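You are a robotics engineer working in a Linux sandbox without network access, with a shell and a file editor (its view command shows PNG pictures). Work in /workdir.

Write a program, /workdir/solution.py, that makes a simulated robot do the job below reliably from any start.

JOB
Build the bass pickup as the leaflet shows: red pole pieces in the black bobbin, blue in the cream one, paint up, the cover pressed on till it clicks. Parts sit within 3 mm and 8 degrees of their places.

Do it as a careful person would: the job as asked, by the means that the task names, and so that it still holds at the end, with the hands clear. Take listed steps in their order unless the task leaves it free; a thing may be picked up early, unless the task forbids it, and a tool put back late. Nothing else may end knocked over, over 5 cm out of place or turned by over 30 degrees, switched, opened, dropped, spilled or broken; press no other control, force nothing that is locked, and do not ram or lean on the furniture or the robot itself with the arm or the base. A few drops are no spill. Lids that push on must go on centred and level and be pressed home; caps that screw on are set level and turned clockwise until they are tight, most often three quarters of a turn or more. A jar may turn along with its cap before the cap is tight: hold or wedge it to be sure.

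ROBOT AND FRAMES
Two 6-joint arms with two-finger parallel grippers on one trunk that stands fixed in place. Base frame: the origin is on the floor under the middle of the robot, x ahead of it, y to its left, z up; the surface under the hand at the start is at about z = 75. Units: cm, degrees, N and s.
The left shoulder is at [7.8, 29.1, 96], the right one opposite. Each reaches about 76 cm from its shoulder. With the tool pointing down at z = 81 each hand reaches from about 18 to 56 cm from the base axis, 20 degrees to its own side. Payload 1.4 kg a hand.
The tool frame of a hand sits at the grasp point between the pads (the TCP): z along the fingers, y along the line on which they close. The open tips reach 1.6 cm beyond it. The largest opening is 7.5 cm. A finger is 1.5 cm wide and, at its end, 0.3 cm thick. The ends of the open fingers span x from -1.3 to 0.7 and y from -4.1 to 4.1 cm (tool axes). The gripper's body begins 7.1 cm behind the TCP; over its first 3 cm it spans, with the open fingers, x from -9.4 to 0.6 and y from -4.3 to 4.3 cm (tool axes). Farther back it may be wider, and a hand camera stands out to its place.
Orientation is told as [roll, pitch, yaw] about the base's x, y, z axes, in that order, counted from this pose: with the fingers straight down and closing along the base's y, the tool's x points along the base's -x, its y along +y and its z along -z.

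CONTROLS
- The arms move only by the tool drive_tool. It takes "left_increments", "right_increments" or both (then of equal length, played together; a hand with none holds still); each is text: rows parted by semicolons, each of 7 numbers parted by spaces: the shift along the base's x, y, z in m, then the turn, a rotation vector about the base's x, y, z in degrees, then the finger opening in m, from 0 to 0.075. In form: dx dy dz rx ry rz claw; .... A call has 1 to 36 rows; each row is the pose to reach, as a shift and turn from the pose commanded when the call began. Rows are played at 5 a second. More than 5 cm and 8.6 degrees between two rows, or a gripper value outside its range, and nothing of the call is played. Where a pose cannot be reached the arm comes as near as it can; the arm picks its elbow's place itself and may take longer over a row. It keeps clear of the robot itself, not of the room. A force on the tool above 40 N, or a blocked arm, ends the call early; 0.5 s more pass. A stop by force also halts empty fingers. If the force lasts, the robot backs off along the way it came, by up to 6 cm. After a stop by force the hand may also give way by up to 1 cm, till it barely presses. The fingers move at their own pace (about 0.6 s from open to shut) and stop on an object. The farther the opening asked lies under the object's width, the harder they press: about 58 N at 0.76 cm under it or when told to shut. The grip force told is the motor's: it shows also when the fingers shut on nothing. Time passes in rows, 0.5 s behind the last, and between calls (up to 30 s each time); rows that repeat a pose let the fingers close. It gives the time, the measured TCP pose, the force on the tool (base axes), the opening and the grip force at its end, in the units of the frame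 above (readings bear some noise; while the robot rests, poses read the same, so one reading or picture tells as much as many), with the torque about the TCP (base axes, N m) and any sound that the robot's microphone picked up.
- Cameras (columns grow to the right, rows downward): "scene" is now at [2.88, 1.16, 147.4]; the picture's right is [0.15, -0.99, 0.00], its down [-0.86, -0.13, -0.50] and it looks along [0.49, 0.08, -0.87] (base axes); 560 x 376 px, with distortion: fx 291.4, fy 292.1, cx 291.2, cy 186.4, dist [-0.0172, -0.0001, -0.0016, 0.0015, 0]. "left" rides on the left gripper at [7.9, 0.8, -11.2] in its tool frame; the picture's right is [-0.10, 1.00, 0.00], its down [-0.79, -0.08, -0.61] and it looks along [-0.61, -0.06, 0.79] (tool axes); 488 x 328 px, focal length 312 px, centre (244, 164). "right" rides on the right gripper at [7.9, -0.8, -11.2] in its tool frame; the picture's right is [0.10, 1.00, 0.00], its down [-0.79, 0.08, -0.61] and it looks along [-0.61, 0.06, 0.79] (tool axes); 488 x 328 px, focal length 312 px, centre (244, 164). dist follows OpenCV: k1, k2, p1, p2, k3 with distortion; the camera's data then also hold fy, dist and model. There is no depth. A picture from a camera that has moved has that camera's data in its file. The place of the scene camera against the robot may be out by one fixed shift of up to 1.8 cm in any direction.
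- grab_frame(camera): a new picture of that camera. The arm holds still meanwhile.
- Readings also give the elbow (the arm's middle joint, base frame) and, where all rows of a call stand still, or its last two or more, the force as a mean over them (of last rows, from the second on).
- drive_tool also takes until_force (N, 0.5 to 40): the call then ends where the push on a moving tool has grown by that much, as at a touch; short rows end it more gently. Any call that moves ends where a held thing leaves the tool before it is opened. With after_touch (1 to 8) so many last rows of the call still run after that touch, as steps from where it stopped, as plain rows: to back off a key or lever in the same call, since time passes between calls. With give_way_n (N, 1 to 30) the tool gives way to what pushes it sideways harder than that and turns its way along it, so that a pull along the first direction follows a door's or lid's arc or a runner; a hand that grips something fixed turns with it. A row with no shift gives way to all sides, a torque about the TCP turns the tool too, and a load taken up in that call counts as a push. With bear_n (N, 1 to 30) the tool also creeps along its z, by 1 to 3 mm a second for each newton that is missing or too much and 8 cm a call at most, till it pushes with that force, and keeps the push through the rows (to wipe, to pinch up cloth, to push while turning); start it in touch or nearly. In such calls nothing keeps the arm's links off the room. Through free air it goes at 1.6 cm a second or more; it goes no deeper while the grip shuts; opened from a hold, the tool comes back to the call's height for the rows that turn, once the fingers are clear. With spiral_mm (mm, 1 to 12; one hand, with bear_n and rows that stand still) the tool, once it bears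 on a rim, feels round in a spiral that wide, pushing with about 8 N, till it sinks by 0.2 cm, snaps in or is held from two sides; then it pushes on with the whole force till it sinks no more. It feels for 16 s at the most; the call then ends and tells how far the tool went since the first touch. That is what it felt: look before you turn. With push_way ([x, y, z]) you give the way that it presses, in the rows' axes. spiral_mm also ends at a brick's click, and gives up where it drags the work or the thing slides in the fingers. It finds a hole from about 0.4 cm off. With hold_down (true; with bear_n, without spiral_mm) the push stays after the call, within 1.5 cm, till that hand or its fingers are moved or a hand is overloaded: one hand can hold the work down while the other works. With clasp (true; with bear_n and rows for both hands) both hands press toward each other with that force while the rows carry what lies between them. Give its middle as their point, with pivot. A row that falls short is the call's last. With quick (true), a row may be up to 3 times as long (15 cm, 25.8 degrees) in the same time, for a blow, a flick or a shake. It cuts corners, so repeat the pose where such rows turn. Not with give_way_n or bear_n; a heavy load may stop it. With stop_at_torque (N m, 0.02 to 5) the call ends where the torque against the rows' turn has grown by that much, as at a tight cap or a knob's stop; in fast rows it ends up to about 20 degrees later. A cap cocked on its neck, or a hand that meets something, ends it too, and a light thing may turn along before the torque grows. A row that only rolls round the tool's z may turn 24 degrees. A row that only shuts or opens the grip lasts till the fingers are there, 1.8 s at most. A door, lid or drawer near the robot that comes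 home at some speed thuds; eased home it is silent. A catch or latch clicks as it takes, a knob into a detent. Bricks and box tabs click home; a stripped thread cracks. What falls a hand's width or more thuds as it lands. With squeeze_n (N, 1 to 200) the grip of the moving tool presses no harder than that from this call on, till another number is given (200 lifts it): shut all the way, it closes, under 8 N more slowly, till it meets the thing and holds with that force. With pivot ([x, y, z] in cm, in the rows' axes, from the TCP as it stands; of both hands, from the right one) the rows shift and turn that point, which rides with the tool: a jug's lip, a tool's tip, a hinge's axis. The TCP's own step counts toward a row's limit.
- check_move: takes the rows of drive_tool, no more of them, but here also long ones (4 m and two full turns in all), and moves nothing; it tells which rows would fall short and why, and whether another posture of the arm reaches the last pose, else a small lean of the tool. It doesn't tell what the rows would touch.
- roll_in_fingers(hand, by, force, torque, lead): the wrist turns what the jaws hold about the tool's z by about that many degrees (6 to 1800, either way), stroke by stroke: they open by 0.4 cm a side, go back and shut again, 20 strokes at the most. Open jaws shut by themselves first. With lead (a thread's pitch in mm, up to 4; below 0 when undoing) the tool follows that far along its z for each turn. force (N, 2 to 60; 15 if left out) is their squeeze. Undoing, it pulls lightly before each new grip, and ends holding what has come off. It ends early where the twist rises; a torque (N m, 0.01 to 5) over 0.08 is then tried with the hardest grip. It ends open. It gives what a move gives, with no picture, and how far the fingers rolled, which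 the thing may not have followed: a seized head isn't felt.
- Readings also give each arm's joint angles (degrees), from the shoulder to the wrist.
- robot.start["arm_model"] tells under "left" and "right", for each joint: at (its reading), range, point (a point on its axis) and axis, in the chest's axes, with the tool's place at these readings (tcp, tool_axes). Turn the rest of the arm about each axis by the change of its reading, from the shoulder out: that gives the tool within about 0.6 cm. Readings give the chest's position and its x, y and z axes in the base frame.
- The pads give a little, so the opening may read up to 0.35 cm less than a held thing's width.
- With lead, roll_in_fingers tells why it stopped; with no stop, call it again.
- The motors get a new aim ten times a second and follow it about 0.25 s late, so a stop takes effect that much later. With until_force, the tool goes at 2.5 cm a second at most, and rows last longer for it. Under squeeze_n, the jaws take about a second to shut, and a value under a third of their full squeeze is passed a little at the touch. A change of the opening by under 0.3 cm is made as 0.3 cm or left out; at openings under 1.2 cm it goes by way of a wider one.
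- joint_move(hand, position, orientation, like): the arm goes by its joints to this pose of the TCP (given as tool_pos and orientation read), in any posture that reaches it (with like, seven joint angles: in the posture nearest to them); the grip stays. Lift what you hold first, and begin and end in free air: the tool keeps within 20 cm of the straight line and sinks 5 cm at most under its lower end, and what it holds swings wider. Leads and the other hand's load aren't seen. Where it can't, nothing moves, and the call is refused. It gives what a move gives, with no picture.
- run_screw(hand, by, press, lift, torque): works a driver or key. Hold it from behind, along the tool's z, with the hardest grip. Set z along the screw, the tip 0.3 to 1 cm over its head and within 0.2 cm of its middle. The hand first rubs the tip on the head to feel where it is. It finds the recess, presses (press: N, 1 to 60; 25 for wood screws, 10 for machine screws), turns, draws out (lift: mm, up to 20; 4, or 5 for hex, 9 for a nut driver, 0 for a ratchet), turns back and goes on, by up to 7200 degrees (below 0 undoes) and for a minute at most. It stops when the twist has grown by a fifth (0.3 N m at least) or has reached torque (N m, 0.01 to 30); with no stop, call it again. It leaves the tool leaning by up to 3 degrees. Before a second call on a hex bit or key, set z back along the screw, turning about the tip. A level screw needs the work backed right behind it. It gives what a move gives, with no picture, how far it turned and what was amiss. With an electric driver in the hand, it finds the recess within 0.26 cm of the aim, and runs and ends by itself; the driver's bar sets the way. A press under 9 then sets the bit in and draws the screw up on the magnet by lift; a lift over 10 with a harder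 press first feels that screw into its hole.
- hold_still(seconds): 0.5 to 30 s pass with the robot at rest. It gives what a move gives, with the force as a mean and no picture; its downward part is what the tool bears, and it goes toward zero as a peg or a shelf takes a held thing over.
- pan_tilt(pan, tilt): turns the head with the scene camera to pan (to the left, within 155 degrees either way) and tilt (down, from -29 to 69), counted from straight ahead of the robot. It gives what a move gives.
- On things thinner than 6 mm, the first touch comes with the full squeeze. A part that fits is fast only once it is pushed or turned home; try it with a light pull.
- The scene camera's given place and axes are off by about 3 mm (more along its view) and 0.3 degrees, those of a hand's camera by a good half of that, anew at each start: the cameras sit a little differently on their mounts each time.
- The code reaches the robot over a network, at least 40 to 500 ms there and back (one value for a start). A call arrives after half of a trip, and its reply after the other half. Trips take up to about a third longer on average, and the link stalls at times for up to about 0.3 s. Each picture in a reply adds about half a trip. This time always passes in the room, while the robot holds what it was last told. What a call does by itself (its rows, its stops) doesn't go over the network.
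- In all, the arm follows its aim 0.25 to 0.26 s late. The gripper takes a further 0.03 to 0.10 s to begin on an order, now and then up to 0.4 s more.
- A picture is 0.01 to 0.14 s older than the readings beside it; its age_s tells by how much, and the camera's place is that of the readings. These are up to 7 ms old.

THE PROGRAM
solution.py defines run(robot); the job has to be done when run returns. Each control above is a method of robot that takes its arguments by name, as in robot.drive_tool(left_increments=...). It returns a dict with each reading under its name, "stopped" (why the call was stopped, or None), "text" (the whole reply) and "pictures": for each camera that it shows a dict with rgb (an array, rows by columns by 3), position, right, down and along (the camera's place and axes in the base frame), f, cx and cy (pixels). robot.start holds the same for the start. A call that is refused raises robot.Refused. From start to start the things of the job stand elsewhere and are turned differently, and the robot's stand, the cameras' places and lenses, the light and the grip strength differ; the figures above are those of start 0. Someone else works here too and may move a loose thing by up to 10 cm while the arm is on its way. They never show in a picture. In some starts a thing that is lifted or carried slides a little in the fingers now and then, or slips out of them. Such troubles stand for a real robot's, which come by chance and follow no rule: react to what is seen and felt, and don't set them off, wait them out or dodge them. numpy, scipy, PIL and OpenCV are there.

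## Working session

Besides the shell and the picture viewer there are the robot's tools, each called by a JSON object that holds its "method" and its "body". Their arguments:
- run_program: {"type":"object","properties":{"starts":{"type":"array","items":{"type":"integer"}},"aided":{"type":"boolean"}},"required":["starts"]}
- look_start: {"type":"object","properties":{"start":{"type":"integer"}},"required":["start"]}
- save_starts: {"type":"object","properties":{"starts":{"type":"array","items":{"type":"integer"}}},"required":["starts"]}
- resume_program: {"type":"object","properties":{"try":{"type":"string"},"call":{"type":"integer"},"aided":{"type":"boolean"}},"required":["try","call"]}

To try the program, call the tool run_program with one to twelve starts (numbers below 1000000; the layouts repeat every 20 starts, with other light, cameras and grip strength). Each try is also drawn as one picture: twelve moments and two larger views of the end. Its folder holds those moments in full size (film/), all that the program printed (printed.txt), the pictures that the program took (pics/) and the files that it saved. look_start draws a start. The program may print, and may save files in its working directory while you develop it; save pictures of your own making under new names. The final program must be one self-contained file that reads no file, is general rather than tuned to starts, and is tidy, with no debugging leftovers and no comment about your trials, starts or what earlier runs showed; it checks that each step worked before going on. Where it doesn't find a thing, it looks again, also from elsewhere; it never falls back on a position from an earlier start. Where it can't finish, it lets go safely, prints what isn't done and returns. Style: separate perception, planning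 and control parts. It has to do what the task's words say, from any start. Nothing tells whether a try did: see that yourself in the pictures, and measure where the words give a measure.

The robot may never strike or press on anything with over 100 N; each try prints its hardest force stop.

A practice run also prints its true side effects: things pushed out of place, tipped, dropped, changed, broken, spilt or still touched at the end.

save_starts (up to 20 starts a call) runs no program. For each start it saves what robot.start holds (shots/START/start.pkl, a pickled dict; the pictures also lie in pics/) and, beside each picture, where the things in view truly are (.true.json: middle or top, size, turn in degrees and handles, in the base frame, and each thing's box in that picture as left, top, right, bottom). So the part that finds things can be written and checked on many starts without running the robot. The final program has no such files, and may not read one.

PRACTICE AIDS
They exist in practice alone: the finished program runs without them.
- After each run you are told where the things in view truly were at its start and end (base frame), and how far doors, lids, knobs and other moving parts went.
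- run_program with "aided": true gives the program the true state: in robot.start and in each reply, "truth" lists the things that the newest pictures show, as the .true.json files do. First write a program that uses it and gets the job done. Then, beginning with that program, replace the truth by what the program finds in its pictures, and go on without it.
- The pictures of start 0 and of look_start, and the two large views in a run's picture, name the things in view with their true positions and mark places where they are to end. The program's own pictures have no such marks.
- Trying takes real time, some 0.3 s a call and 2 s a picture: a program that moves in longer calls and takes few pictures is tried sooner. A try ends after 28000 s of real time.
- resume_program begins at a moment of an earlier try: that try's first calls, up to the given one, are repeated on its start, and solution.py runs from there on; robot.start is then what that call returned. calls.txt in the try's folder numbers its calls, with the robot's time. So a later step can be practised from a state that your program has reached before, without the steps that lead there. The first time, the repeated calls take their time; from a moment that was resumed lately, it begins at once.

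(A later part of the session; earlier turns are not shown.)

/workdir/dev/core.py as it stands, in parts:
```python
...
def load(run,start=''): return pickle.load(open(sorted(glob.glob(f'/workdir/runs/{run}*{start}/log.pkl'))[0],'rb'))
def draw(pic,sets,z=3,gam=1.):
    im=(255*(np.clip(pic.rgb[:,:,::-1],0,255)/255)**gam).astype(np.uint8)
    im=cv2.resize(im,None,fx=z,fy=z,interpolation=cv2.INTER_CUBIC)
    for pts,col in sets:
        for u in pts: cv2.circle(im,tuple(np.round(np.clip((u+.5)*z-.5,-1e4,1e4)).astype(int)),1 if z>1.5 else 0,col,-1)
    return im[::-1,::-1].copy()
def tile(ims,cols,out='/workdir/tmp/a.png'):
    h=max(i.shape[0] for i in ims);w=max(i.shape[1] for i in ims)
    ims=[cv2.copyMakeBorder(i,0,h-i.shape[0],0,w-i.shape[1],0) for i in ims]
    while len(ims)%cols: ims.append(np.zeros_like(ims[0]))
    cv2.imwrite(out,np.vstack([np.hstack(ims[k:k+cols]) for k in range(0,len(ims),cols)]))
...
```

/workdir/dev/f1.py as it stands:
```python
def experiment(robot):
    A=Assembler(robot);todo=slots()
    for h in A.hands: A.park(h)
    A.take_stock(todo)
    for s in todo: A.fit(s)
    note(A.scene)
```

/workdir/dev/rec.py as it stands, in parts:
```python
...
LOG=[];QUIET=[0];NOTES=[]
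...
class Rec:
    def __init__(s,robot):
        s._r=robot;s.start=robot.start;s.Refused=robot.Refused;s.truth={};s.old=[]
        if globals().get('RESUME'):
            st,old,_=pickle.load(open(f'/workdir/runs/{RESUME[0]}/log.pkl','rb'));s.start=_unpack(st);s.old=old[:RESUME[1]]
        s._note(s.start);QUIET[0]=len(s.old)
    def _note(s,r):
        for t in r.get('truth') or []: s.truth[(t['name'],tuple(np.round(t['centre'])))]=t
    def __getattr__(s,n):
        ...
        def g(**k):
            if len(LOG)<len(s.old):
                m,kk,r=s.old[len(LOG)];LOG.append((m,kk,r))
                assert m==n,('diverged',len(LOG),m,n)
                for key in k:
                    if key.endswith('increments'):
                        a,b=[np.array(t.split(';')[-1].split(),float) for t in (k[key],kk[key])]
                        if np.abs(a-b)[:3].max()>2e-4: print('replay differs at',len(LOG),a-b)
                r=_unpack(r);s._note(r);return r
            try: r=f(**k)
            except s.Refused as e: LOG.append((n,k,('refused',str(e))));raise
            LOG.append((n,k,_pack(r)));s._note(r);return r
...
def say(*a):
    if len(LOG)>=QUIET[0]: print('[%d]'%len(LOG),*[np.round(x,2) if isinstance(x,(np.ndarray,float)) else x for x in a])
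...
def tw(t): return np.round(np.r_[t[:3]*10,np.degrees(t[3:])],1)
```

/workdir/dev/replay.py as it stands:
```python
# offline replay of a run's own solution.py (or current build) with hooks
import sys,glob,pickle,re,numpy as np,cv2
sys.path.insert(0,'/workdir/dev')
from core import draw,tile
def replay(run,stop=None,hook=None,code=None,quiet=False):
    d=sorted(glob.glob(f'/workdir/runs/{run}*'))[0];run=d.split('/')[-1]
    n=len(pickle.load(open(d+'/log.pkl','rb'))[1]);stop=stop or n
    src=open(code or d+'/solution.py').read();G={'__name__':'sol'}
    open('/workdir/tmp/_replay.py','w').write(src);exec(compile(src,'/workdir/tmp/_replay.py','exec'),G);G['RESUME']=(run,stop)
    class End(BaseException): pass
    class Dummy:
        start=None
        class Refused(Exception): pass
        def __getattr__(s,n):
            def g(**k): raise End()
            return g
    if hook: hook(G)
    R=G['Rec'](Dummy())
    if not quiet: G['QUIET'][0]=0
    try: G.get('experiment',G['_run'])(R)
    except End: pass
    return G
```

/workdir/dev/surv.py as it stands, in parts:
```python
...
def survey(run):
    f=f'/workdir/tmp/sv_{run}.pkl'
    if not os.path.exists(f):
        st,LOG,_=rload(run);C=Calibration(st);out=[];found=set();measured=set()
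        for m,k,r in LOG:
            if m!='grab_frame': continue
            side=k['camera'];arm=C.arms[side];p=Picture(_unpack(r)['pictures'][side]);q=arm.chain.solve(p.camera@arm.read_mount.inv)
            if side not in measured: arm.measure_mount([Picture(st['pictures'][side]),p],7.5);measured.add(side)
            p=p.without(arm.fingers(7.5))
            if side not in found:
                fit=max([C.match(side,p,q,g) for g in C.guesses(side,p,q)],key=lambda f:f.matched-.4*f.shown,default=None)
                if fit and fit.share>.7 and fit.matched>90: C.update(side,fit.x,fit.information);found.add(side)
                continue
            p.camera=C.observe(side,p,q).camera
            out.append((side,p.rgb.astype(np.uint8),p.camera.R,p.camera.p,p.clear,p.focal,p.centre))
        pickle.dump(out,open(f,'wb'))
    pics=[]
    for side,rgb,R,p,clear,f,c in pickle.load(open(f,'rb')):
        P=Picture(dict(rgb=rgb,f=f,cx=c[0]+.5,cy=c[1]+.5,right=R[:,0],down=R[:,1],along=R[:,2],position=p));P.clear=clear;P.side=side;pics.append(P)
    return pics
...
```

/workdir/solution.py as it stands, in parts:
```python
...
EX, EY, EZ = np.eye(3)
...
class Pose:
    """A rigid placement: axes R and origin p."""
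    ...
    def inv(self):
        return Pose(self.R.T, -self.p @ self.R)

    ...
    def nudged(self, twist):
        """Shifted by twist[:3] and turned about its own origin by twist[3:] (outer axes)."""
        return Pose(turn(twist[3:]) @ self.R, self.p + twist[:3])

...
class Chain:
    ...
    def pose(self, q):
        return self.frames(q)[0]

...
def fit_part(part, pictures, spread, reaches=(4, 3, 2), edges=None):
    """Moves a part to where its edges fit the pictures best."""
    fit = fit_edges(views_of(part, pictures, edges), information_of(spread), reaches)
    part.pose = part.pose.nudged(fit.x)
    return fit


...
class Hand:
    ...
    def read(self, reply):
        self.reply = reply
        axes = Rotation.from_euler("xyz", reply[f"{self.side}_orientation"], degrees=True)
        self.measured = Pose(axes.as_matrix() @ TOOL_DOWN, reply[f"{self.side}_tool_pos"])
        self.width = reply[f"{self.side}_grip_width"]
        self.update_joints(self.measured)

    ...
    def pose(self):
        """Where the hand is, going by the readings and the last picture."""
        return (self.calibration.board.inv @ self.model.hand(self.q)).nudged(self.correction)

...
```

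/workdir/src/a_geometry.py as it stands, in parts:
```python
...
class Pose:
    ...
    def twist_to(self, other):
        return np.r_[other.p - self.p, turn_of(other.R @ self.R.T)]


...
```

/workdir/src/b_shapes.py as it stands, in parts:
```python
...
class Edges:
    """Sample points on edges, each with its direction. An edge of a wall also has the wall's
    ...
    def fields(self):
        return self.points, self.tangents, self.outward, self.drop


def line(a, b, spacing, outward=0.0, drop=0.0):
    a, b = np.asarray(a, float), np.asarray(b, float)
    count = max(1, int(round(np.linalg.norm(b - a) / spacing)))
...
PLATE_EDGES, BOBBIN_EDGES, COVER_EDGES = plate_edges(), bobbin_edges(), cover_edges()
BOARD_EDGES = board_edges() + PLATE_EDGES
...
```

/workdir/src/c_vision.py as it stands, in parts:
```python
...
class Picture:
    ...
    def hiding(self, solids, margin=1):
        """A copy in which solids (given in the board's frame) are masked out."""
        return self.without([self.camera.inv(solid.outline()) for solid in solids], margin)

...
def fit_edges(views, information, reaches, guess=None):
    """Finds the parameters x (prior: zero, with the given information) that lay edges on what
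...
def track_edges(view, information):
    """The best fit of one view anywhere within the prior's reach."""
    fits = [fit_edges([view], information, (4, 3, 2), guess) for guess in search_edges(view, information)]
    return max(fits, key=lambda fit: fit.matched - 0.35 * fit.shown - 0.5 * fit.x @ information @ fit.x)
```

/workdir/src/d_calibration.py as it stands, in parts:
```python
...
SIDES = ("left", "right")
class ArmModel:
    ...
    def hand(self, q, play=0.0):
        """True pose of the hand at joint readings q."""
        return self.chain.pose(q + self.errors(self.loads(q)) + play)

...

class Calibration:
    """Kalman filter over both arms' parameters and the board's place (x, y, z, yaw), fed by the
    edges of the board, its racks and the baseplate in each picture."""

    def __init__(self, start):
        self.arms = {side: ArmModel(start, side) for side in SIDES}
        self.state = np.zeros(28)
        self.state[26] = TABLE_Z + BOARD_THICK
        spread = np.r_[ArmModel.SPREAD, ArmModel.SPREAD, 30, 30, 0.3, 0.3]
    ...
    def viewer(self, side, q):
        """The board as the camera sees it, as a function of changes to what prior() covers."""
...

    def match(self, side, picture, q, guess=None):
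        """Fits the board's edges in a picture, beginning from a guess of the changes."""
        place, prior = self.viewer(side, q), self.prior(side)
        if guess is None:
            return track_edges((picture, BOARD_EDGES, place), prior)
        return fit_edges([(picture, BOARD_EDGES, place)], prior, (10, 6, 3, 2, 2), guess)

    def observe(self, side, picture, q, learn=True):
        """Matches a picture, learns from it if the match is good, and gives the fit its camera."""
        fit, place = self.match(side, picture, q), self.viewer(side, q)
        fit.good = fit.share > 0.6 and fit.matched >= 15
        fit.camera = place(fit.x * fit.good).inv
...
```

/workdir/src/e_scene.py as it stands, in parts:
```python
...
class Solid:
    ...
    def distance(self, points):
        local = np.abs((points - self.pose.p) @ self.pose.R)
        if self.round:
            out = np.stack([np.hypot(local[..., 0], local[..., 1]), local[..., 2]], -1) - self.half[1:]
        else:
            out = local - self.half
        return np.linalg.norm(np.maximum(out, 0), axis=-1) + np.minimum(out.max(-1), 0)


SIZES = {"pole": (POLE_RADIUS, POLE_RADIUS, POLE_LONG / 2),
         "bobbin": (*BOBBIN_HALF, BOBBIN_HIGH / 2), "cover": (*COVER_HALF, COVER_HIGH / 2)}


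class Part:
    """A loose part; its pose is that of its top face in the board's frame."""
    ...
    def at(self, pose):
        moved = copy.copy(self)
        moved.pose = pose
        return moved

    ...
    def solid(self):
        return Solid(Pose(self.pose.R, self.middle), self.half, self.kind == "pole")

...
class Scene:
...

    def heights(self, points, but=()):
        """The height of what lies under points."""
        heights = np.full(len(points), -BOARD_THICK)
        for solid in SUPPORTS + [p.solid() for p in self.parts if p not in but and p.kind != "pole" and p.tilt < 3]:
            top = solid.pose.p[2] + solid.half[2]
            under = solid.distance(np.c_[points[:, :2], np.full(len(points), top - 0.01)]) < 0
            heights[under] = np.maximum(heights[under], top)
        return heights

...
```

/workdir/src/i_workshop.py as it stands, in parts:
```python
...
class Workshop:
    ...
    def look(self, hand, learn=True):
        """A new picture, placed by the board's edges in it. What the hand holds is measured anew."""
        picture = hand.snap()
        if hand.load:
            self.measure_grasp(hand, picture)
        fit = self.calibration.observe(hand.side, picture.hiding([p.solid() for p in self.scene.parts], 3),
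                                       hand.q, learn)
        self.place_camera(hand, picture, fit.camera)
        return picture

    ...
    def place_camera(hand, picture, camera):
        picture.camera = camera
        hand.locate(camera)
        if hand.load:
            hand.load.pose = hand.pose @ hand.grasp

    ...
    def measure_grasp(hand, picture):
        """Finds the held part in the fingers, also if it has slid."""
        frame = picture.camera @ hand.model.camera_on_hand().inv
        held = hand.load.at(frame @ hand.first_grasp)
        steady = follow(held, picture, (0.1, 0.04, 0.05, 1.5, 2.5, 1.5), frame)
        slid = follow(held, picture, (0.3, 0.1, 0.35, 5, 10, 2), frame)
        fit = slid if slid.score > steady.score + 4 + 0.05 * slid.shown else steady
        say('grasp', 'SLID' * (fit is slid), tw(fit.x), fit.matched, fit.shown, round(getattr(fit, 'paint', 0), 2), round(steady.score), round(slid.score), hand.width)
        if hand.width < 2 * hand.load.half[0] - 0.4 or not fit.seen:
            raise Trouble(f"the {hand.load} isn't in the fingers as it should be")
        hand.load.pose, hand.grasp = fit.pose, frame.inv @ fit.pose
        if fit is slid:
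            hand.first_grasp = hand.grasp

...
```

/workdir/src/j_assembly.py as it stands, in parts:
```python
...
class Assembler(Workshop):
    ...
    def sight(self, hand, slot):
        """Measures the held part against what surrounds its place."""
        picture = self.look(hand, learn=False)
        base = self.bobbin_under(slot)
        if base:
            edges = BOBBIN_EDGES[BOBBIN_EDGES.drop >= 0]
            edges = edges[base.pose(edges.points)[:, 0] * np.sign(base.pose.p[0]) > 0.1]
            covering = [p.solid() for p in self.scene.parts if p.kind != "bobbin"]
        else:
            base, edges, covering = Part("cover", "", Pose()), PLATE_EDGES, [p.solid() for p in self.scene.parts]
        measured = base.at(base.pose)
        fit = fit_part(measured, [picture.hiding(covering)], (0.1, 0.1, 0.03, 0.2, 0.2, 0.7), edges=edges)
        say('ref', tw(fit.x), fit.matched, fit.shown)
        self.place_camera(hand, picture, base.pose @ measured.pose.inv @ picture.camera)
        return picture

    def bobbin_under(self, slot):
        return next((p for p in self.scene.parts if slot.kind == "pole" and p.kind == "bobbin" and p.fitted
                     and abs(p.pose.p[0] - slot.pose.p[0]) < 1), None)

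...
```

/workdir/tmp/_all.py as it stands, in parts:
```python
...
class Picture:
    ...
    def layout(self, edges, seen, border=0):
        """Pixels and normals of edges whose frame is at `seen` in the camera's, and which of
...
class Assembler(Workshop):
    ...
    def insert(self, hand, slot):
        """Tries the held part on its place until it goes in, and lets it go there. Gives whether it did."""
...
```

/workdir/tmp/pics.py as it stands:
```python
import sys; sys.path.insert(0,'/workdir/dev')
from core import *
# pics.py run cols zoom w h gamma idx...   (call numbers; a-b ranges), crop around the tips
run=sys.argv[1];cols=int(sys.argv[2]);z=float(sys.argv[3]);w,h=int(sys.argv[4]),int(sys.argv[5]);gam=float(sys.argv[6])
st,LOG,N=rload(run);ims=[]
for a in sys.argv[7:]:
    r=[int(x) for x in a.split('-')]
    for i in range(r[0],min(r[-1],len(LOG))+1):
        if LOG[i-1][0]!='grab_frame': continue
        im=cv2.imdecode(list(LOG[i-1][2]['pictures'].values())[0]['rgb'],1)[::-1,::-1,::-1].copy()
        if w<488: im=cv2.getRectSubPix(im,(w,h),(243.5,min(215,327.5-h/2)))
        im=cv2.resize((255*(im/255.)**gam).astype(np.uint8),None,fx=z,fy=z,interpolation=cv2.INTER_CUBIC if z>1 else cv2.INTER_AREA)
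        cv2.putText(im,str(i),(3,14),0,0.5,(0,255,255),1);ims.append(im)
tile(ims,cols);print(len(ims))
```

View /workdir/runs/017_start10/pics/000_scene.png

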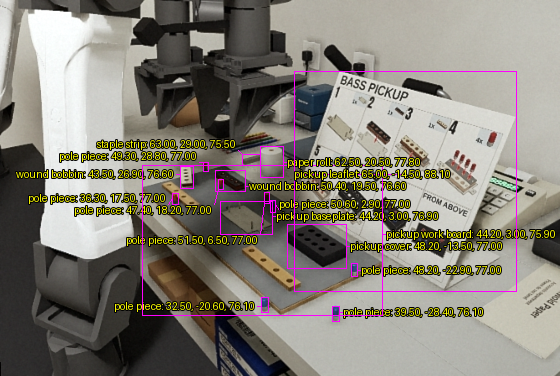

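{"method": "run_program", "body": {"starts": [10]}}

```text
start 10: the program ran to its end; ended at 184 s after 87 calls; force stops 0; side effects: none; picture: runs/018_start10/film.png
truly, at the start (base frame, cm): wound bobbin middle [50.4, 19.5, 76.6], turned -90.0 degrees; pole piece middle [36.3, 17.5, 77.0], turned 175.0 degrees; pole piece middle [49.3, 28.8, 77.0], turned -75.0 degrees; pole piece middle [47.4, 18.2, 77.0], turned -148.0 degrees; pole piece middle [51.5, 6.5, 77.0], turned 56.0 degrees; wound bobbin middle [43.5, 26.9, 76.6], turned -115.0 degrees; pole piece middle [32.5, -20.6, 76.1], turned 45.0 degrees; pole piece middle [50.6, 2.9, 77.0], turned 107.0 degrees; pole piece middle [39.5, -28.4, 76.1], turned -104.0 degrees; pole piece middle [48.2, -22.9, 77.0], turned 30.0 degrees; pickup cover middle [48.2, -13.5, 77.0], turned -90.0 degrees; pickup baseplate middle [44.2, 3.0, 76.9], turned -90.0 degrees; pickup work board middle [44.2, 3.0, 75.9], turned -90.0 degrees; paper roll middle [62.5, 20.5, 77.8], turned 180.0 degrees; pickup leaflet middle [65.0, -14.5, 88.1], turned -89.0 degrees; staple strip middle [63.0, 29.0, 75.5], turned -90.0 degrees
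truly, at the end (base frame, cm): wound bobbin middle [45.5, 3.1, 76.8], turned -90.0 degrees; pole piece middle [36.3, 17.5, 77.0], turned 175.0 degrees; pole piece middle [49.3, 28.8, 77.0], turned -75.0 degrees; pole piece middle [47.4, 18.2, 77.0], turned -148.0 degrees; pole piece middle [51.5, 6.5, 77.0], turned 56.0 degrees; wound bobbin middle [43.0, 3.0, 76.8], turned 90.0 degrees; pole piece middle [32.5, -20.6, 76.1], turned 45.0 degrees; pole piece middle [50.6, 2.9, 77.0], turned 107.0 degrees; pole piece middle [39.5, -28.4, 76.1], turned -104.0 degrees; pole piece middle [48.2, -22.9, 77.0], turned 30.0 degrees; pickup cover middle [48.2, -13.5, 77.0], turned -90.0 degrees; pickup baseplate middle [44.2, 3.0, 76.9], turned -90.0 degrees; pickup work board middle [44.2, 3.0, 75.9], turned -90.0 degrees; paper roll middle [62.5, 20.5, 77.8], turned 180.0 degrees; pickup leaflet middle [65.0, -14.5, 88.1], turned -89.0 degrees; staple strip middle [63.0, 29.0, 75.5], turned -90.0 degrees
truly, parts that move: adding machine three key slides from 0 (shut) to 3 (open) mm: -0 at the start, -0 to -0 on the way, -0 at the end; adding machine plus key slides from 0 (shut) to 3 (open) mm: -0 at the start, -0 to -0 on the way, -0 at the end
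74 2.28
[56] grasp  [ 0.4 -0.   0.9 -0.1 -0.3 -0.4] 151 176 0 88 87 2.28
[56] ref [ 0.1  0.   0.1 -0.   0.   0.1] 90 92
[56] trial [ 0.2  4.1 24.4  0.9 -0.2  0.3] lag 2.82
[58] grasp  [ 0.3 -0.   0.9 -0.2 -0.3 -0.4] 148 176 0 85 84 2.28
[58] ref [ 0.  -0.   0.1 -0.   0.  -0. ] 77 82
[58] trial [-0.5  0.  19.4  0.   0.   0.3] lag 3.15
[60] grasp  [ 0.2 -0.   0.9 -0.1 -0.2 -0.4] 137 176 0 74 74 2.28
[60] ref [ 0.  -0.   0.1  0.   0.  -0. ] 74 77
[60] PECK [-0.39 -1.1   9.97] sunk 5.95 lag -0.63 [-0.1  0.1 -0.1] aim [0. 0.]
[62] grasp  [ 0.3 -0.   0.8 -0.5 -0.3 -0.4] 133 176 0 70 68 2.28
[62] ref [ 0.1  0.   0.1 -0.   0.   0. ] 87 92
[62] lowered 0.1 [-0.4  0.1  0.7 -0.1 -0.3 -0.2] 2.09
[65] in place [-0.1  0.1 -0.9 -1.3 -0.3 -0. ] 179 217 0
[65] PLAN cream bobbin True left 3.72 yaw 65.56 pitch -0.0 roll 0.0 3.6
[68] track [-0.2  0.   0.   0.  -0.  -0.1] 206 217 0
[70] track [-0.1 -0.1 -0.   0.  -0.   0.2] 197 217 0
[70] pick error [1.39 0.76 0.13] lag 1.97
[72] grasp  [-1.   0.  -0.8  0.4 -1.  -0. ] 158 174 0 95 96 2.28
[74] grasp  [ 0.2  0.  -0.4  0.2  0.3  0. ] 156 173 0 95 95 2.28
[77] grasp  [ 0.  -0.  -0.4  0.6  0.4  0.1] 154 173 0 93 86 2.28
[77] ref [-0. -0.  0.  0. -0. -0.] 56 58
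[77] trial [ 0.   2.4 25.3  1.   0.3  0. ] lag 2.69
[79] grasp  [ 0.1 -0.  -0.5  0.6  0.4  0.1] 151 172 0 90 88 2.28
[79] ref [ 0.1  0.   0.   0.  -0.   0. ] 54 56
[79] trial [ 0.6  1.  20.2  0.1  0.1 -0. ] lag 3.38
[81] grasp  [ 0.1  0.  -0.6  0.5  0.5  0.1] 162 174 0 100 95 2.28
[81] ref [ 0.1 -0.   0.   0.   0.   0.1] 53 57
[81] PECK [-0.16  0.19 10.35] sunk 5.59 lag -0.3 [ 0.1 -0.1  0.1] aim [0. 0.]
[81] lowered 1.0 [-0.2  0.2 10.4  0.1 -0.1  0.1] 3.08
[84] in place [-0.2  0.2  1.1  0.1  0.   0.2] 197 214 0
[84] PLAN red pole True left 8.46 yaw -12.96 pitch -10.0 roll 0.0 2.3
[87] track [ 3.2  4.2  0.  -0.  -0.  -0. ] 17 60 -0.01
Traceback (most recent call last):
  File "solution.py", line 1969, in run
    try: globals().get('experiment',_run)(R)
         ~~~~~~~~~~~~~~~~~~~~~~~~~~~~~~~~^^^
  File "solution.py", line 1978, in experiment
    for s in todo: A.fit(s)
                   ~~~~~^^^
  File "solution.py", line 1919, in fit
    self.pick(part, hand, pose, opening)
    ~~~~~~~~~^^^^^^^^^^^^^^^^^^^^^^^^^^^
  File "solution.py", line 1757, in pick
    self.track(part, self.look(hand))
    ~~~~~~~~~~^^^^^^^^^^^^^^^^^^^^^^^
  File "solution.py", line 1746, in track
    raise Trouble(f"the {part} isn't where it was")
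<run_path>.Trouble: the red pole isn't where it was
```

```bash
cd /workdir && grep -v "grasp\|ref" runs/018_start10/printed.txt | head -24; python3 tmp/pics.py 018 2 1.3 488 328 0.8 84 87
```

```text
[43] found black cover [  4.04 -16.51   1.05] 0 0.89
[43] found cream bobbin [-0.7  23.93  0.6 ] 0 0.93
[43] found black bobbin [ 6.25 16.53  0.6 ] 0 0.79
[43] found red pole [7.36 3.52 1.05] 0 0.95
[43] found red pole [ 3.24 15.22  1.05] 0 0.95
[43] found red pole [ 5.13 25.85  1.05] 0 0.92
[43] found red pole [-7.92 14.5   1.05] 0 0.86
[43] found blue pole [ 6.45 -0.07  1.05] 0 0.93
[43] found blue pole [  4.   -25.92   1.05] 0 0.92
[43] found blue pole [ -4.71 -31.4    0.05] 0 0.84
[43] found blue pole [-11.72 -23.63   0.05] 0 0.8
[43] PLAN black bobbin True left 5.95 yaw -90.0 pitch -0.0 roll -0.0 3.6
[47] track [-0.  -0.1  0.  -0.   0.  -0.1] 177 217 0
[49] track [-0.  -0.5 -0.   0.   0.  -0.2] 176 217 0
[49] pick error [ 1.12 -0.23  0.98] lag 2.93
[56] trial [ 0.2  4.1 24.4  0.9 -0.2  0.3] lag 2.82
[58] trial [-0.5  0.  19.4  0.   0.   0.3] lag 3.15
[60] PECK [-0.39 -1.1   9.97] sunk 5.95 lag -0.63 [-0.1  0.1 -0.1] aim [0. 0.]
[62] lowered 0.1 [-0.4  0.1  0.7 -0.1 -0.3 -0.2] 2.09
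[65] in place [-0.1  0.1 -0.9 -1.3 -0.3 -0. ] 179 217 0
[65] PLAN cream bobbin True left 3.72 yaw 65.56 pitch -0.0 roll 0.0 3.6
[68] track [-0.2  0.   0.   0.  -0.  -0.1] 206 217 0
[70] track [-0.1 -0.1 -0.   0.  -0.   0.2] 197 217 0
[70] pick error [1.39 0.76 0.13] lag 1.97
2
```

View /workdir/tmp/a.png

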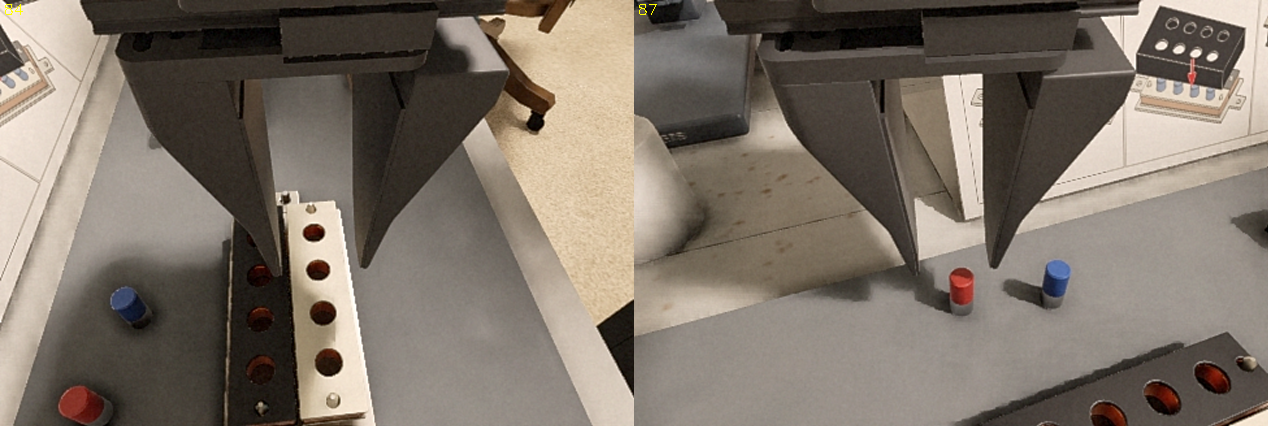

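```bash
cd /workdir && cat > tmp/d1.py <<'E'
import sys; sys.path.insert(0,'/workdir/dev')
from replay import *
ims=[]
def hook(G):
    C=G['Calibration'];o=C.observe
    def obs(s,side,picture,q,learn=True):
        before=picture.camera;f=o(s,side,picture,q,learn)
        print(len(G['LOG']),'obs',f.matched,f.shown,G['tw'](before.twist_to(f.camera)),np.round(np.degrees(f.x[16:]),2))
        if len(G['LOG'])==int(sys.argv[2]):
            sets=[]
            for cam,col in((before,(255,0,0)),(f.camera,(0,255,0))):
                px,n,u=picture.layout(G['BOARD_EDGES'],cam.inv);sets.append((px[u],col))
            ims.append(draw(picture,sets,2.5))
        return f
    C.observe=obs
try: replay(sys.argv[1],hook=hook,quiet=True)
except Exception as e: print(e)
tile(ims,1)
E
python3 tmp/d1.py 018 87 | tail -22
```

```text
41 obs 262 289 [ 1.1  0.3  0.2 -0.  -0.1  0.1] [ 0.03  0.04 -0.07 -0.04  0.03 -0.09]
43 obs 98 100 [-0.   0.7  0.5  0.   0.  -0.1] [ 0.06 -0.04 -0.02  0.06 -0.06  0.14]
47 obs 91 94 [ 0.9  1.7  0.1 -0.1  0.1 -0.2] [-0.17 -0.03  0.    0.05 -0.05 -0.38]
49 obs 65 70 [ 0.2 -0.   0.7  0.1 -0.2 -0.1] [-0.12 -0.07 -0.01  0.01  0.11 -0.37]
51 obs 66 71 [-0.1  0.4 -0.5 -0.1  0.   0.1] [-0.15 -0.03  0.   -0.01  0.04 -0.33]
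53 obs 85 86 [-0.1 -0.1 -1.9 -0.1  0.1  0.1] [-0.16  0.13  0.03 -0.14 -0.08 -0.24]
56 obs 122 128 [-0.5  1.8 -1.3  0.6  0.2 -0.1] [-0.1   0.14  0.21  0.14  0.32 -0.19]
58 obs 112 115 [ 0.1 -0.5 -0.3 -0.2  0.   0.2] [-0.06  0.16  0.16  0.06  0.21 -0.08]
60 obs 106 110 [ 0.2  0.2  0.2  0.  -0.  -0. ] [-0.08  0.15  0.15  0.06  0.26 -0.08]
62 obs 117 121 [-0.1  0.1  0.2  0.2  0.  -0.1] [-0.06  0.15  0.19  0.13  0.38 -0.15]
65 obs 124 132 [ 1.   1.4 -2.8 -0.3  0.4  0.3] [-0.28  0.33  0.22 -0.03 -0.01 -0.11]
68 obs 36 42 [ 1.7 -1.2  1.8 -0.  -0.3 -0.2] [ 0.17 -0.15 -0.21  0.02 -0.05 -0.02]
70 obs 27 40 [-0.1  0.5 -0.6 -0.1 -0.3  0.2] [ 0.08 -0.11 -0.14 -0.2  -0.13  0.09]
72 obs 32 42 [ 0.   0.7 -0.5 -0.1  0.  -0. ] [ 0.   -0.03 -0.13 -0.26 -0.18 -0.02]
74 obs 30 43 [-0.1 -0.7 -0.4  0.3  0.2 -0.4] [ 0.18  0.   -0.19 -0.16  0.07 -0.22]
77 obs 82 84 [-0.3  0.3 -0.7  0.5 -0.  -0.2] [ 0.06  0.13  0.11  0.04  0.35 -0.11]
79 obs 48 48 [ 0.5  1.   0.4  0.   0.1 -0. ] [-0.06  0.09  0.13  0.14  0.33 -0.22]
81 obs 46 46 [ 0.4  0.3 -0.3  0.   0.   0. ] [-0.1   0.14  0.12  0.11  0.34 -0.26]
84 obs 102 103 [-0.9 -0.4 -1.5  0.1 -0.1  0.2] [-0.03  0.27  0.24 -0.08  0.47 -0.06]
87 obs 79 85 [-5.4 -5.2  8.1 -0.3  0.1 -0.8] [ 0.84 -0.79 -0.    0.8  -0.29  0.12]
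[87] track [ 3.2  4.2  0.  -0.  -0.  -0. ] 17 60 -0.01
the red pole isn't where it was
```

View /workdir/tmp/a.png

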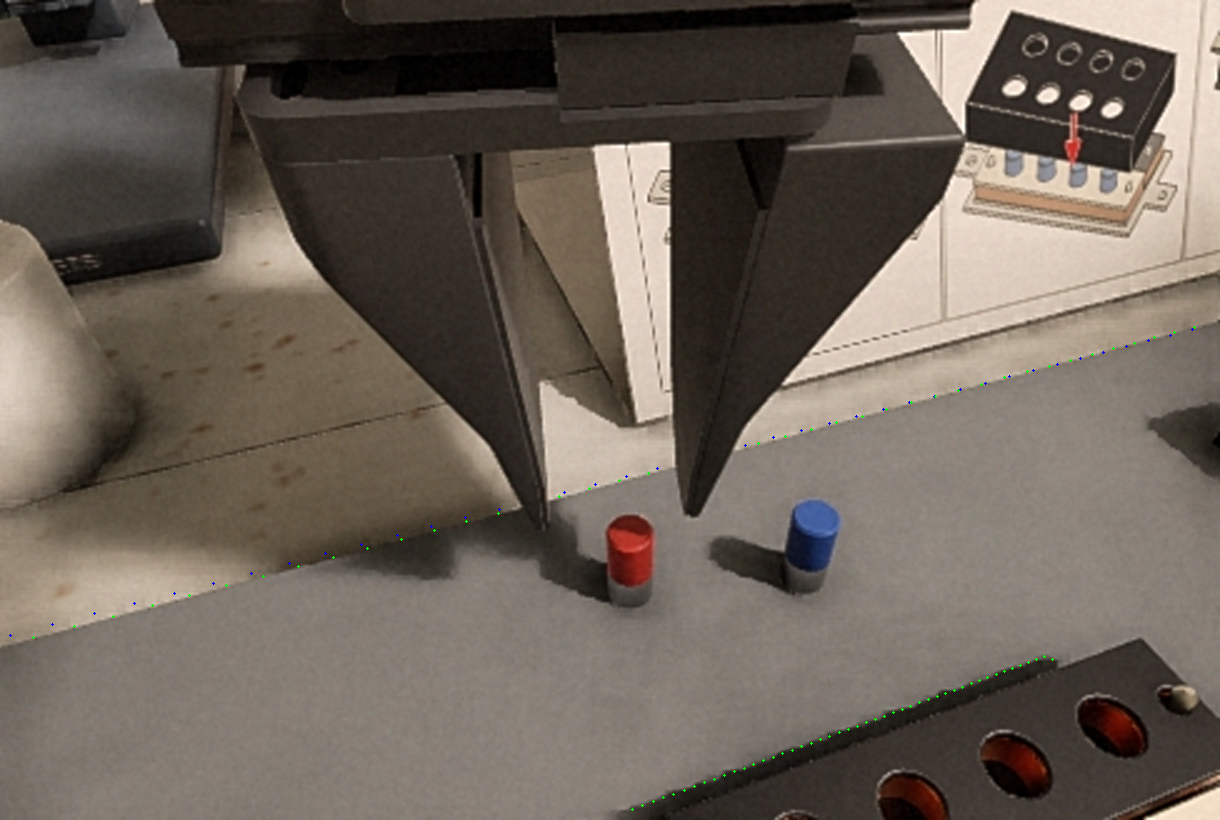

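```bash
cd /workdir && python3 - <<'E'
import re
def sub(f,a,b,n=1):
    s=open(f).read();assert a in s,(f,a);open(f,'w').write(s.replace(a,b,n))
sub('src/e_scene.py','''        return np.linalg.norm(np.maximum(out, 0), axis=-1) + np.minimum(out.max(-1), 0)
''','''        return np.linalg.norm(np.maximum(out, 0), axis=-1) + np.minimum(out.max(-1), 0)

    def hides(self, eye, points, margin=0.08):
        """Which points lie in or behind the solid, seen from an eye."""
        rays = (points - eye) @ self.pose.R + 1e-9
        ends = (np.multiply.outer((-1, 1), self.half + margin) - self.pose.inv(eye))[:, None] / rays
        return ends.min(0).max(1) < np.minimum(ends.max(0).min(1), 1)
''')
sub('src/e_scene.py','''    def heights(self, points, but=()):''','''    def in_sight(self, edges, eye, but=None):
        """Those of the edges that no part hides from an eye."""
        hidden = [p.solid().hides(eye, edges.points) for p in self.parts if p is not but]
        return edges[~np.any(hidden + [np.zeros(len(edges), bool)], 0)]

    def top_edges(self, part, eye):
        edges = part.edges(Pose(None, -EZ))
        return self.in_sight(edges[edges.points[:, 2] == 0].placed(part.pose), eye, part)

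    def landmarks(self, eye):
        """The edges in sight whose places are known."""
        return self.in_sight(BOARD_EDGES, eye) + sum(
            (self.top_edges(p, eye) for p in self.parts if p.fitted and p.kind != "pole"), BOARD_EDGES[:0])

    def heights(self, points, but=()):''')
sub('src/b_shapes.py','''        return self.points, self.tangents, self.outward, self.drop
''','''        return self.points, self.tangents, self.outward, self.drop

    def placed(self, pose):
        return Edges(pose(self.points), self.tangents @ pose.R.T, self.outward @ pose.R.T, self.drop)
''')
sub('src/c_vision.py','''fit.matched - 0.35 * fit.shown - 0.5 * fit.x @ information @ fit.x)''','''fit.matched - 0.35 * fit.shown - 1.5 * fit.x @ information @ fit.x)''')
sub('src/d_calibration.py','''    def match(self, side, picture, q, guess=None):
        """Fits the board's edges in a picture, beginning from a guess of the changes."""
        place, prior = self.viewer(side, q), self.prior(side)
        if guess is None:
            return track_edges((picture, BOARD_EDGES, place), prior)
        return fit_edges([(picture, BOARD_EDGES, place)], prior, (10, 6, 3, 2, 2), guess)

    def observe(self, side, picture, q, learn=True):
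        """Matches a picture, learns from it if the match is good, and gives the fit its camera."""
        fit, place = self.match(side, picture, q), self.viewer(side, q)
''','''    def match(self, side, picture, q, guess):
        """Fits the board's edges in a picture, beginning from a guess of the changes."""
        return fit_edges([(picture, BOARD_EDGES, self.viewer(side, q))], self.prior(side), (10, 6, 3, 2, 2), guess)

    def observe(self, side, picture, q, landmarks, learn):
        """Finds landmarks in a picture, learns from a good match, and gives the fit its camera."""
        place = self.viewer(side, q)
        fit = track_edges((picture, landmarks, place), self.prior(side))
''')
sub('src/i_workshop.py','''        fit = self.calibration.observe(hand.side, picture.hiding([p.solid() for p in self.scene.parts], 3),
                                       hand.q, learn)
''','''        loose = [part.solid() for part in self.scene.parts if not part.fitted]
        fit = self.calibration.observe(hand.side, picture.hiding(loose, 3), hand.q,
                                       self.scene.landmarks(picture.camera.p), learn)
        if np.linalg.norm(picture.camera.p - fit.camera.p) > 0.4 or not fit.good: say('LOOK', fit.matched, fit.shown, tw(picture.camera.twist_to(fit.camera)))
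''')
sub('src/j_assembly.py','''        base = self.bobbin_under(slot)
        if base:
            edges = BOBBIN_EDGES[BOBBIN_EDGES.drop >= 0]
            edges = edges[base.pose(edges.points)[:, 0] * np.sign(base.pose.p[0]) > 0.1]
            covering = [p.solid() for p in self.scene.parts if p.kind != "bobbin"]
        else:
            base, edges, covering = Part("cover", "", Pose()), PLATE_EDGES, [p.solid() for p in self.scene.parts]
        measured = base.at(base.pose)
        fit = fit_part(measured, [picture.hiding(covering)], (0.1, 0.1, 0.03, 0.2, 0.2, 0.7), edges=edges)
        say('ref', tw(fit.x), fit.matched, fit.shown)
        self.place_camera(hand, picture, base.pose @ measured.pose.inv @ picture.camera)
        return picture
''','''        base, eye = self.bobbin_under(slot), picture.camera.p
        if base:
            edges = self.scene.top_edges(base, eye)
            edges = edges[edges.points[:, 0] * np.sign(slot.pose.p[0]) > 0.1]
        else:
            edges = self.scene.landmarks(eye)
            edges = edges[np.linalg.norm(edges.points, axis=1) < 7]
        measured = slot.at(slot.pose)
        fit = fit_part(measured, [picture.hiding([hand.load.solid()])], (0.1, 0.1, 0.03, 0.2, 0.2, 0.7),
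                       edges=edges.placed(slot.pose.inv))
        if fit.share < 0.8 or np.abs(fit.x[:3]).max() > 0.04: say('ref', tw(fit.x), fit.matched, fit.shown)
        self.place_camera(hand, picture, slot.pose @ measured.pose.inv @ picture.camera)
        return picture
''')
sub('src/i_workshop.py',"        say('grasp', 'SLID'","        if fit is slid or fit.share < 0.6 or np.abs(fit.x[:3]).max() > 0.12: say('grasp', 'SLID'")
sub('dev/surv.py',"C.observe(side,p,q)","C.observe(side,p,q,BOARD_EDGES,True)")
# recorder: keep the true command while replaying
sub('dev/rec.py','''        s._note(s.start);QUIET[0]=len(s.old)
''','''        s._note(s.start);QUIET[0]=len(s.old);s.off={}
        for side in SIDES: s.off[side]=[Pose(),Pose()]
    def _follow(s,k,which,r):
        for side in SIDES:
            t=k.get(side+'_increments')
            if t:
                a=np.array(t.split(';')[-1].split(),float);s.off[side][which]=s.off[side][which].nudged(np.r_[a[:3]*100,np.radians(a[3:6])])
                if 'commanded pose is now' in r['text']: s.off[side][which]=Pose()
    def _adjust(s,k):
        k=dict(k)
        for side in SIDES:
            t=k.get(side+'_increments')
            if t and s.off[side]:
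                mine,true=s.off[side];rows=[]
                for row in t.split(';'):
                    a=np.array(row.split(),float);w=true.twist_to(mine.nudged(np.r_[a[:3]*100,np.radians(a[3:6])]))
                    rows.append(' '.join('%.6f'%v for v in (*w[:3]/100,*np.degrees(w[3:]),a[6])))
                k[side+'_increments']=';'.join(rows);s.off[side]=None
        return k
''')
sub('dev/rec.py','''                        if np.abs(a-b)[:3].max()>2e-4: print('replay differs at',len(LOG),a-b)
''','''                        if np.abs(a-b)[:3].max()>5e-3: print('replay differs at',len(LOG),a-b)
                if isinstance(r,tuple): raise s.Refused(r[1])
                s._follow(k,0,r);s._follow(kk,1,r)
''')
sub('dev/rec.py','''            try: r=f(**k)''','''            if s.old: k=s._adjust(k)
            try: r=f(**k)''')
E
cat > dev/build.sh <<'E'
#!/bin/bash
# build.sh [extra files]: development build with recorder;  R="run call" to resume
cd /workdir; cat src/*.py dev/rec.py "$@" > solution.py
if [ -n "$R" ]; then set -- $R; echo "RESUME=('$(basename $(ls -d runs/$1* | head -1))',$2)" >> solution.py; fi
python3 -m py_compile solution.py
E
dev/build.sh dev/f1.py; cat > tmp/r.py <<'E'
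import sys; sys.path.insert(0,'/workdir/dev')
from replay import *
replay(sys.argv[1],int(sys.argv[2]) if sys.argv[2:] else None,code='/workdir/solution.py')
E
python3 tmp/r.py 018 2>&1 | grep -v found | tail -30
```

```text
[43] PLAN black bobbin True left 5.95 yaw -90.0 pitch -0.0 roll -0.0 3.6
[47] track [-0.  -0.1  0.  -0.   0.  -0.1] 168 217 0
[49] track [-0.1 -0.5 -0.   0.   0.  -0.2] 172 217 0
[49] pick error [ 1.14 -0.22  0.98] lag 2.96
[56] trial [ 0.2  4.1 24.4  0.9 -0.1  0.3] lag 3.14
[58] trial [-0.5  0.  19.4  0.  -0.   0.3] lag 3.47
[60] PECK [-0.4   0.16  9.93] sunk 6.04 lag -0.62 [ 0.   0.2 -0.2] aim [0. 0.]
[62] lowered 0.1 [-0.4  0.1  0.6 -0.1 -0.3 -0.2] 2.37
[65] in place [-0.1  0.1 -0.7 -1.3 -0.3 -0. ] 178 217 0
[65] PLAN cream bobbin True left 3.72 yaw 65.56 pitch -0.0 roll 0.0 3.6
[68] track [-0.2  0.   0.   0.  -0.  -0.1] 206 217 0
[70] track [-0.2 -0.1 -0.   0.  -0.   0.2] 197 217 0
[70] pick error [1.39 0.76 0.12] lag 1.95
[77] trial [ 0.1  3.6 25.4  1.1  0.3  0.2] lag 2.69
[79] trial [ 0.6  0.9 20.2  0.   0.2  0.1] lag 3.36
[81] ref [-0.  -0.  -0.   0.   0.  -0.1] 89 116
[81] PECK [ 0.06  0.18 10.39] sunk 5.57 lag -0.36 [-0.1 -0.   0.4] aim [0. 0.]
[81] lowered 1.0 [ 0.1  0.2 10.4 -0.1 -0.   0.4] 3.0
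[84] in place [-0.5  0.2  1.1  0.1 -0.   0.1] 196 214 0
[84] PLAN red pole True left 8.55 yaw -13.01 pitch -10.0 roll 0.0 2.3
[87] track [-0.8  0.4 -0.   0.  -0.  -0. ] 54 66 0.86
```

```bash
cd /workdir && R="018 87" dev/build.sh dev/f1.py; tail -3 runs/018_start10/calls.txt
```

```text
85 180.3 s drive_tool
86 183.4 s drive_tool
87 183.8 s grab_frame
```

{"method": "resume_program", "body": {"try": "018_start10", "call": 87}}

```text
start 10: the program ran to its end; ended at 604 s after 177 calls; force stops 0; side effects: bp red2 is still touched; picture: runs/019_start10/film.png
truly, at the start (base frame, cm): wound bobbin middle [50.4, 19.5, 76.6], turned -90.0 degrees; pole piece middle [36.3, 17.5, 77.0], turned 175.0 degrees; pole piece middle [49.3, 28.8, 77.0], turned -75.0 degrees; pole piece middle [47.4, 18.2, 77.0], turned -148.0 degrees; pole piece middle [51.5, 6.5, 77.0], turned 56.0 degrees; wound bobbin middle [43.5, 26.9, 76.6], turned -115.0 degrees; pole piece middle [32.5, -20.6, 76.1], turned 45.0 degrees; pole piece middle [50.6, 2.9, 77.0], turned 107.0 degrees; pole piece middle [39.5, -28.4, 76.1], turned -104.0 degrees; pole piece middle [48.2, -22.9, 77.0], turned 30.0 degrees; pickup cover middle [48.2, -13.5, 77.0], turned -90.0 degrees; pickup baseplate middle [44.2, 3.0, 76.9], turned -90.0 degrees; pickup work board middle [44.2, 3.0, 75.9], turned -90.0 degrees; paper roll middle [62.5, 20.5, 77.8], turned 180.0 degrees; pickup leaflet middle [65.0, -14.5, 88.1], turned -89.0 degrees; staple strip middle [63.0, 29.0, 75.5], turned -90.0 degrees
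truly, at the end (base frame, cm): wound bobbin middle [45.5, 3.0, 76.8], turned -90.0 degrees; pole piece middle [45.5, 4.0, 77.3], turned -107.0 degrees; pole piece middle [44.3, 4.3, 78.5], turned 176.0 degrees; pole piece middle [45.5, 2.1, 77.3], turned 101.0 degrees; pole piece middle [45.5, 0.2, 77.3], turned -12.0 degrees; wound bobbin middle [43.0, 3.1, 76.8], turned 90.0 degrees; pole piece middle [32.5, -20.6, 76.1], turned 45.0 degrees; pole piece middle [50.6, 2.9, 77.0], turned 107.0 degrees; pole piece middle [39.5, -28.4, 76.1], turned -104.0 degrees; pole piece middle [48.2, -22.9, 77.0], turned 30.0 degrees; pickup cover middle [48.2, -13.5, 77.0], turned -90.0 degrees; pickup baseplate middle [44.2, 3.0, 76.9], turned -90.0 degrees; pickup work board middle [44.2, 3.0, 75.9], turned -90.0 degrees; paper roll middle [62.5, 20.5, 77.8], turned 180.0 degrees; pickup leaflet middle [65.0, -14.5, 88.1], turned -89.0 degrees; paper ream middle [55.8, 4.1, 42.2], turned -91.0 degrees
truly, parts that move: adding machine three key slides from 0 (shut) to 3 (open) mm: -0 at the start, -0 to -0 on the way, -0 at the end; adding machine plus key slides from 0 (shut) to 3 (open) mm: -0 at the start, -0 to -0 on the way, -0 at the end
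50] grasp  [ 0.   0.1 -0.  -0.1  2.  -0. ] 22 38 0.52 29 29 0.84
[250] ref [-0.6  0.1  0.   0.   0.   0.1] 7 10
[250] PECK [ 0.45 -0.2  11.3 ] sunk 0.53 lag 5.04 [ 2.  -0.9 -0.2] aim [-0.14 -0.28]
[250]    ray [0.57 0.03]
[252] grasp  [-0.1  0.2  0.  -0.8  0.6 -0.1] 22 39 0.47 27 28 0.84
[252] ref [-0.4  0.   0.   0.   0.   0. ] 7 10
[252] PECK [-0.27 -0.27 11.55] sunk 0.36 lag 5.35 [ 0.5 -1.1  0.1] aim [-0.28 -0.27]
[252]    ray [-0.19 -0.1 ]
[254] grasp  [ 0.2  0.  -0.   0.7  3.3  0. ] 19 40 0.48 23 25 0.84
[254] ref [-0.7 -0.1  0.   0.   0.   0.1] 5 10
[254] PECK [ 0.85  0.02 11.78] sunk -0.02 lag 5.72 [ 3.4 -0.7 -0.2] aim [-0.12 -0.53]
[254]    ray [0.89 0.1 ]
[256] grasp  [ 1.3  0.5  0.3 -2.  -0.9 -0.1] 23 48 0.38 19 24 0.84
[256] ref [-0.4 -0.2  0.  -0.   0.   0. ] 7 10
[256] PECK [ 0.09  0.57 11.37] sunk 0.47 lag 5.15 [-1.2 -1.8  0. ] aim [-0.31 -0.44]
[256]    ray [0.22 0.84]
[258] grasp  [ 0.5  0.2  0.1 -0.3  1.6 -0. ] 24 49 0.3 18 18 0.84
[258] ref [-0.6 -0.1  0.   0.   0.   0.1] 5 10
[258] PECK [ 0.56  0.21 11.82] sunk 0.05 lag 5.53 [ 1.5 -1.  -0.1] aim [-0.2  -0.57]
[258]    ray [0.6  0.28]
[260] grasp  [-0.1  0.  -0.   0.3  2.  -0. ] 24 49 0.33 20 24 0.84
[260] ref [-0.7 -0.1  0.   0.   0.   0.1] 6 10
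[260] PECK [ 0.4   0.2  11.77] sunk 0.08 lag 5.48 [ 1.9 -0.5 -0.1] aim [-0.28 -0.54]
[260]    ray [0.45 0.3 ]
[262] grasp SLID [  6.9   2.5   7.6  -1.  -11.2  -0. ] 43 66 0.36 8 25 0.84
[262] ref [-0.8 -0.2  0.   0.   0.   0.1] 5 10
[262] PECK [2.55 1.75 4.19] sunk 7.3 lag 5.27 [-10.9   2.4   0.8] aim [-0.31 -0.62]
[262]    ray [4.24 5.13]
[264] grasp SLID [  5.6   2.    4.3   2.5 -12.9   0.1] 35 68 0.02 -3 7 0.84
Traceback (most recent call last):
  File "solution.py", line 2014, in run
    try: globals().get('experiment',_run)(R)
         ~~~~~~~~~~~~~~~~~~~~~~~~~~~~~~~~^^^
  File "solution.py", line 2023, in experiment
    for s in todo: A.fit(s)
                   ~~~~~^^^
  File "solution.py", line 1944, in fit
    if self.insert(hand, slot):
       ~~~~~~~~~~~^^^^^^^^^^^^
  File "solution.py", line 1879, in insert
    picture = self.sight(hand, slot)
  File "solution.py", line 1838, in sight
    picture = self.look(hand, learn=False)
  File "solution.py", line 1622, in look
    self.measure_grasp(hand, picture)
    ~~~~~~~~~~~~~~~~~~^^^^^^^^^^^^^^^
  File "solution.py", line 1647, in measure_grasp
    raise Trouble(f"the {hand.load} isn't in the fingers as it should be")
<run_path>.Trouble: the red pole isn't in the fingers as it should be
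```

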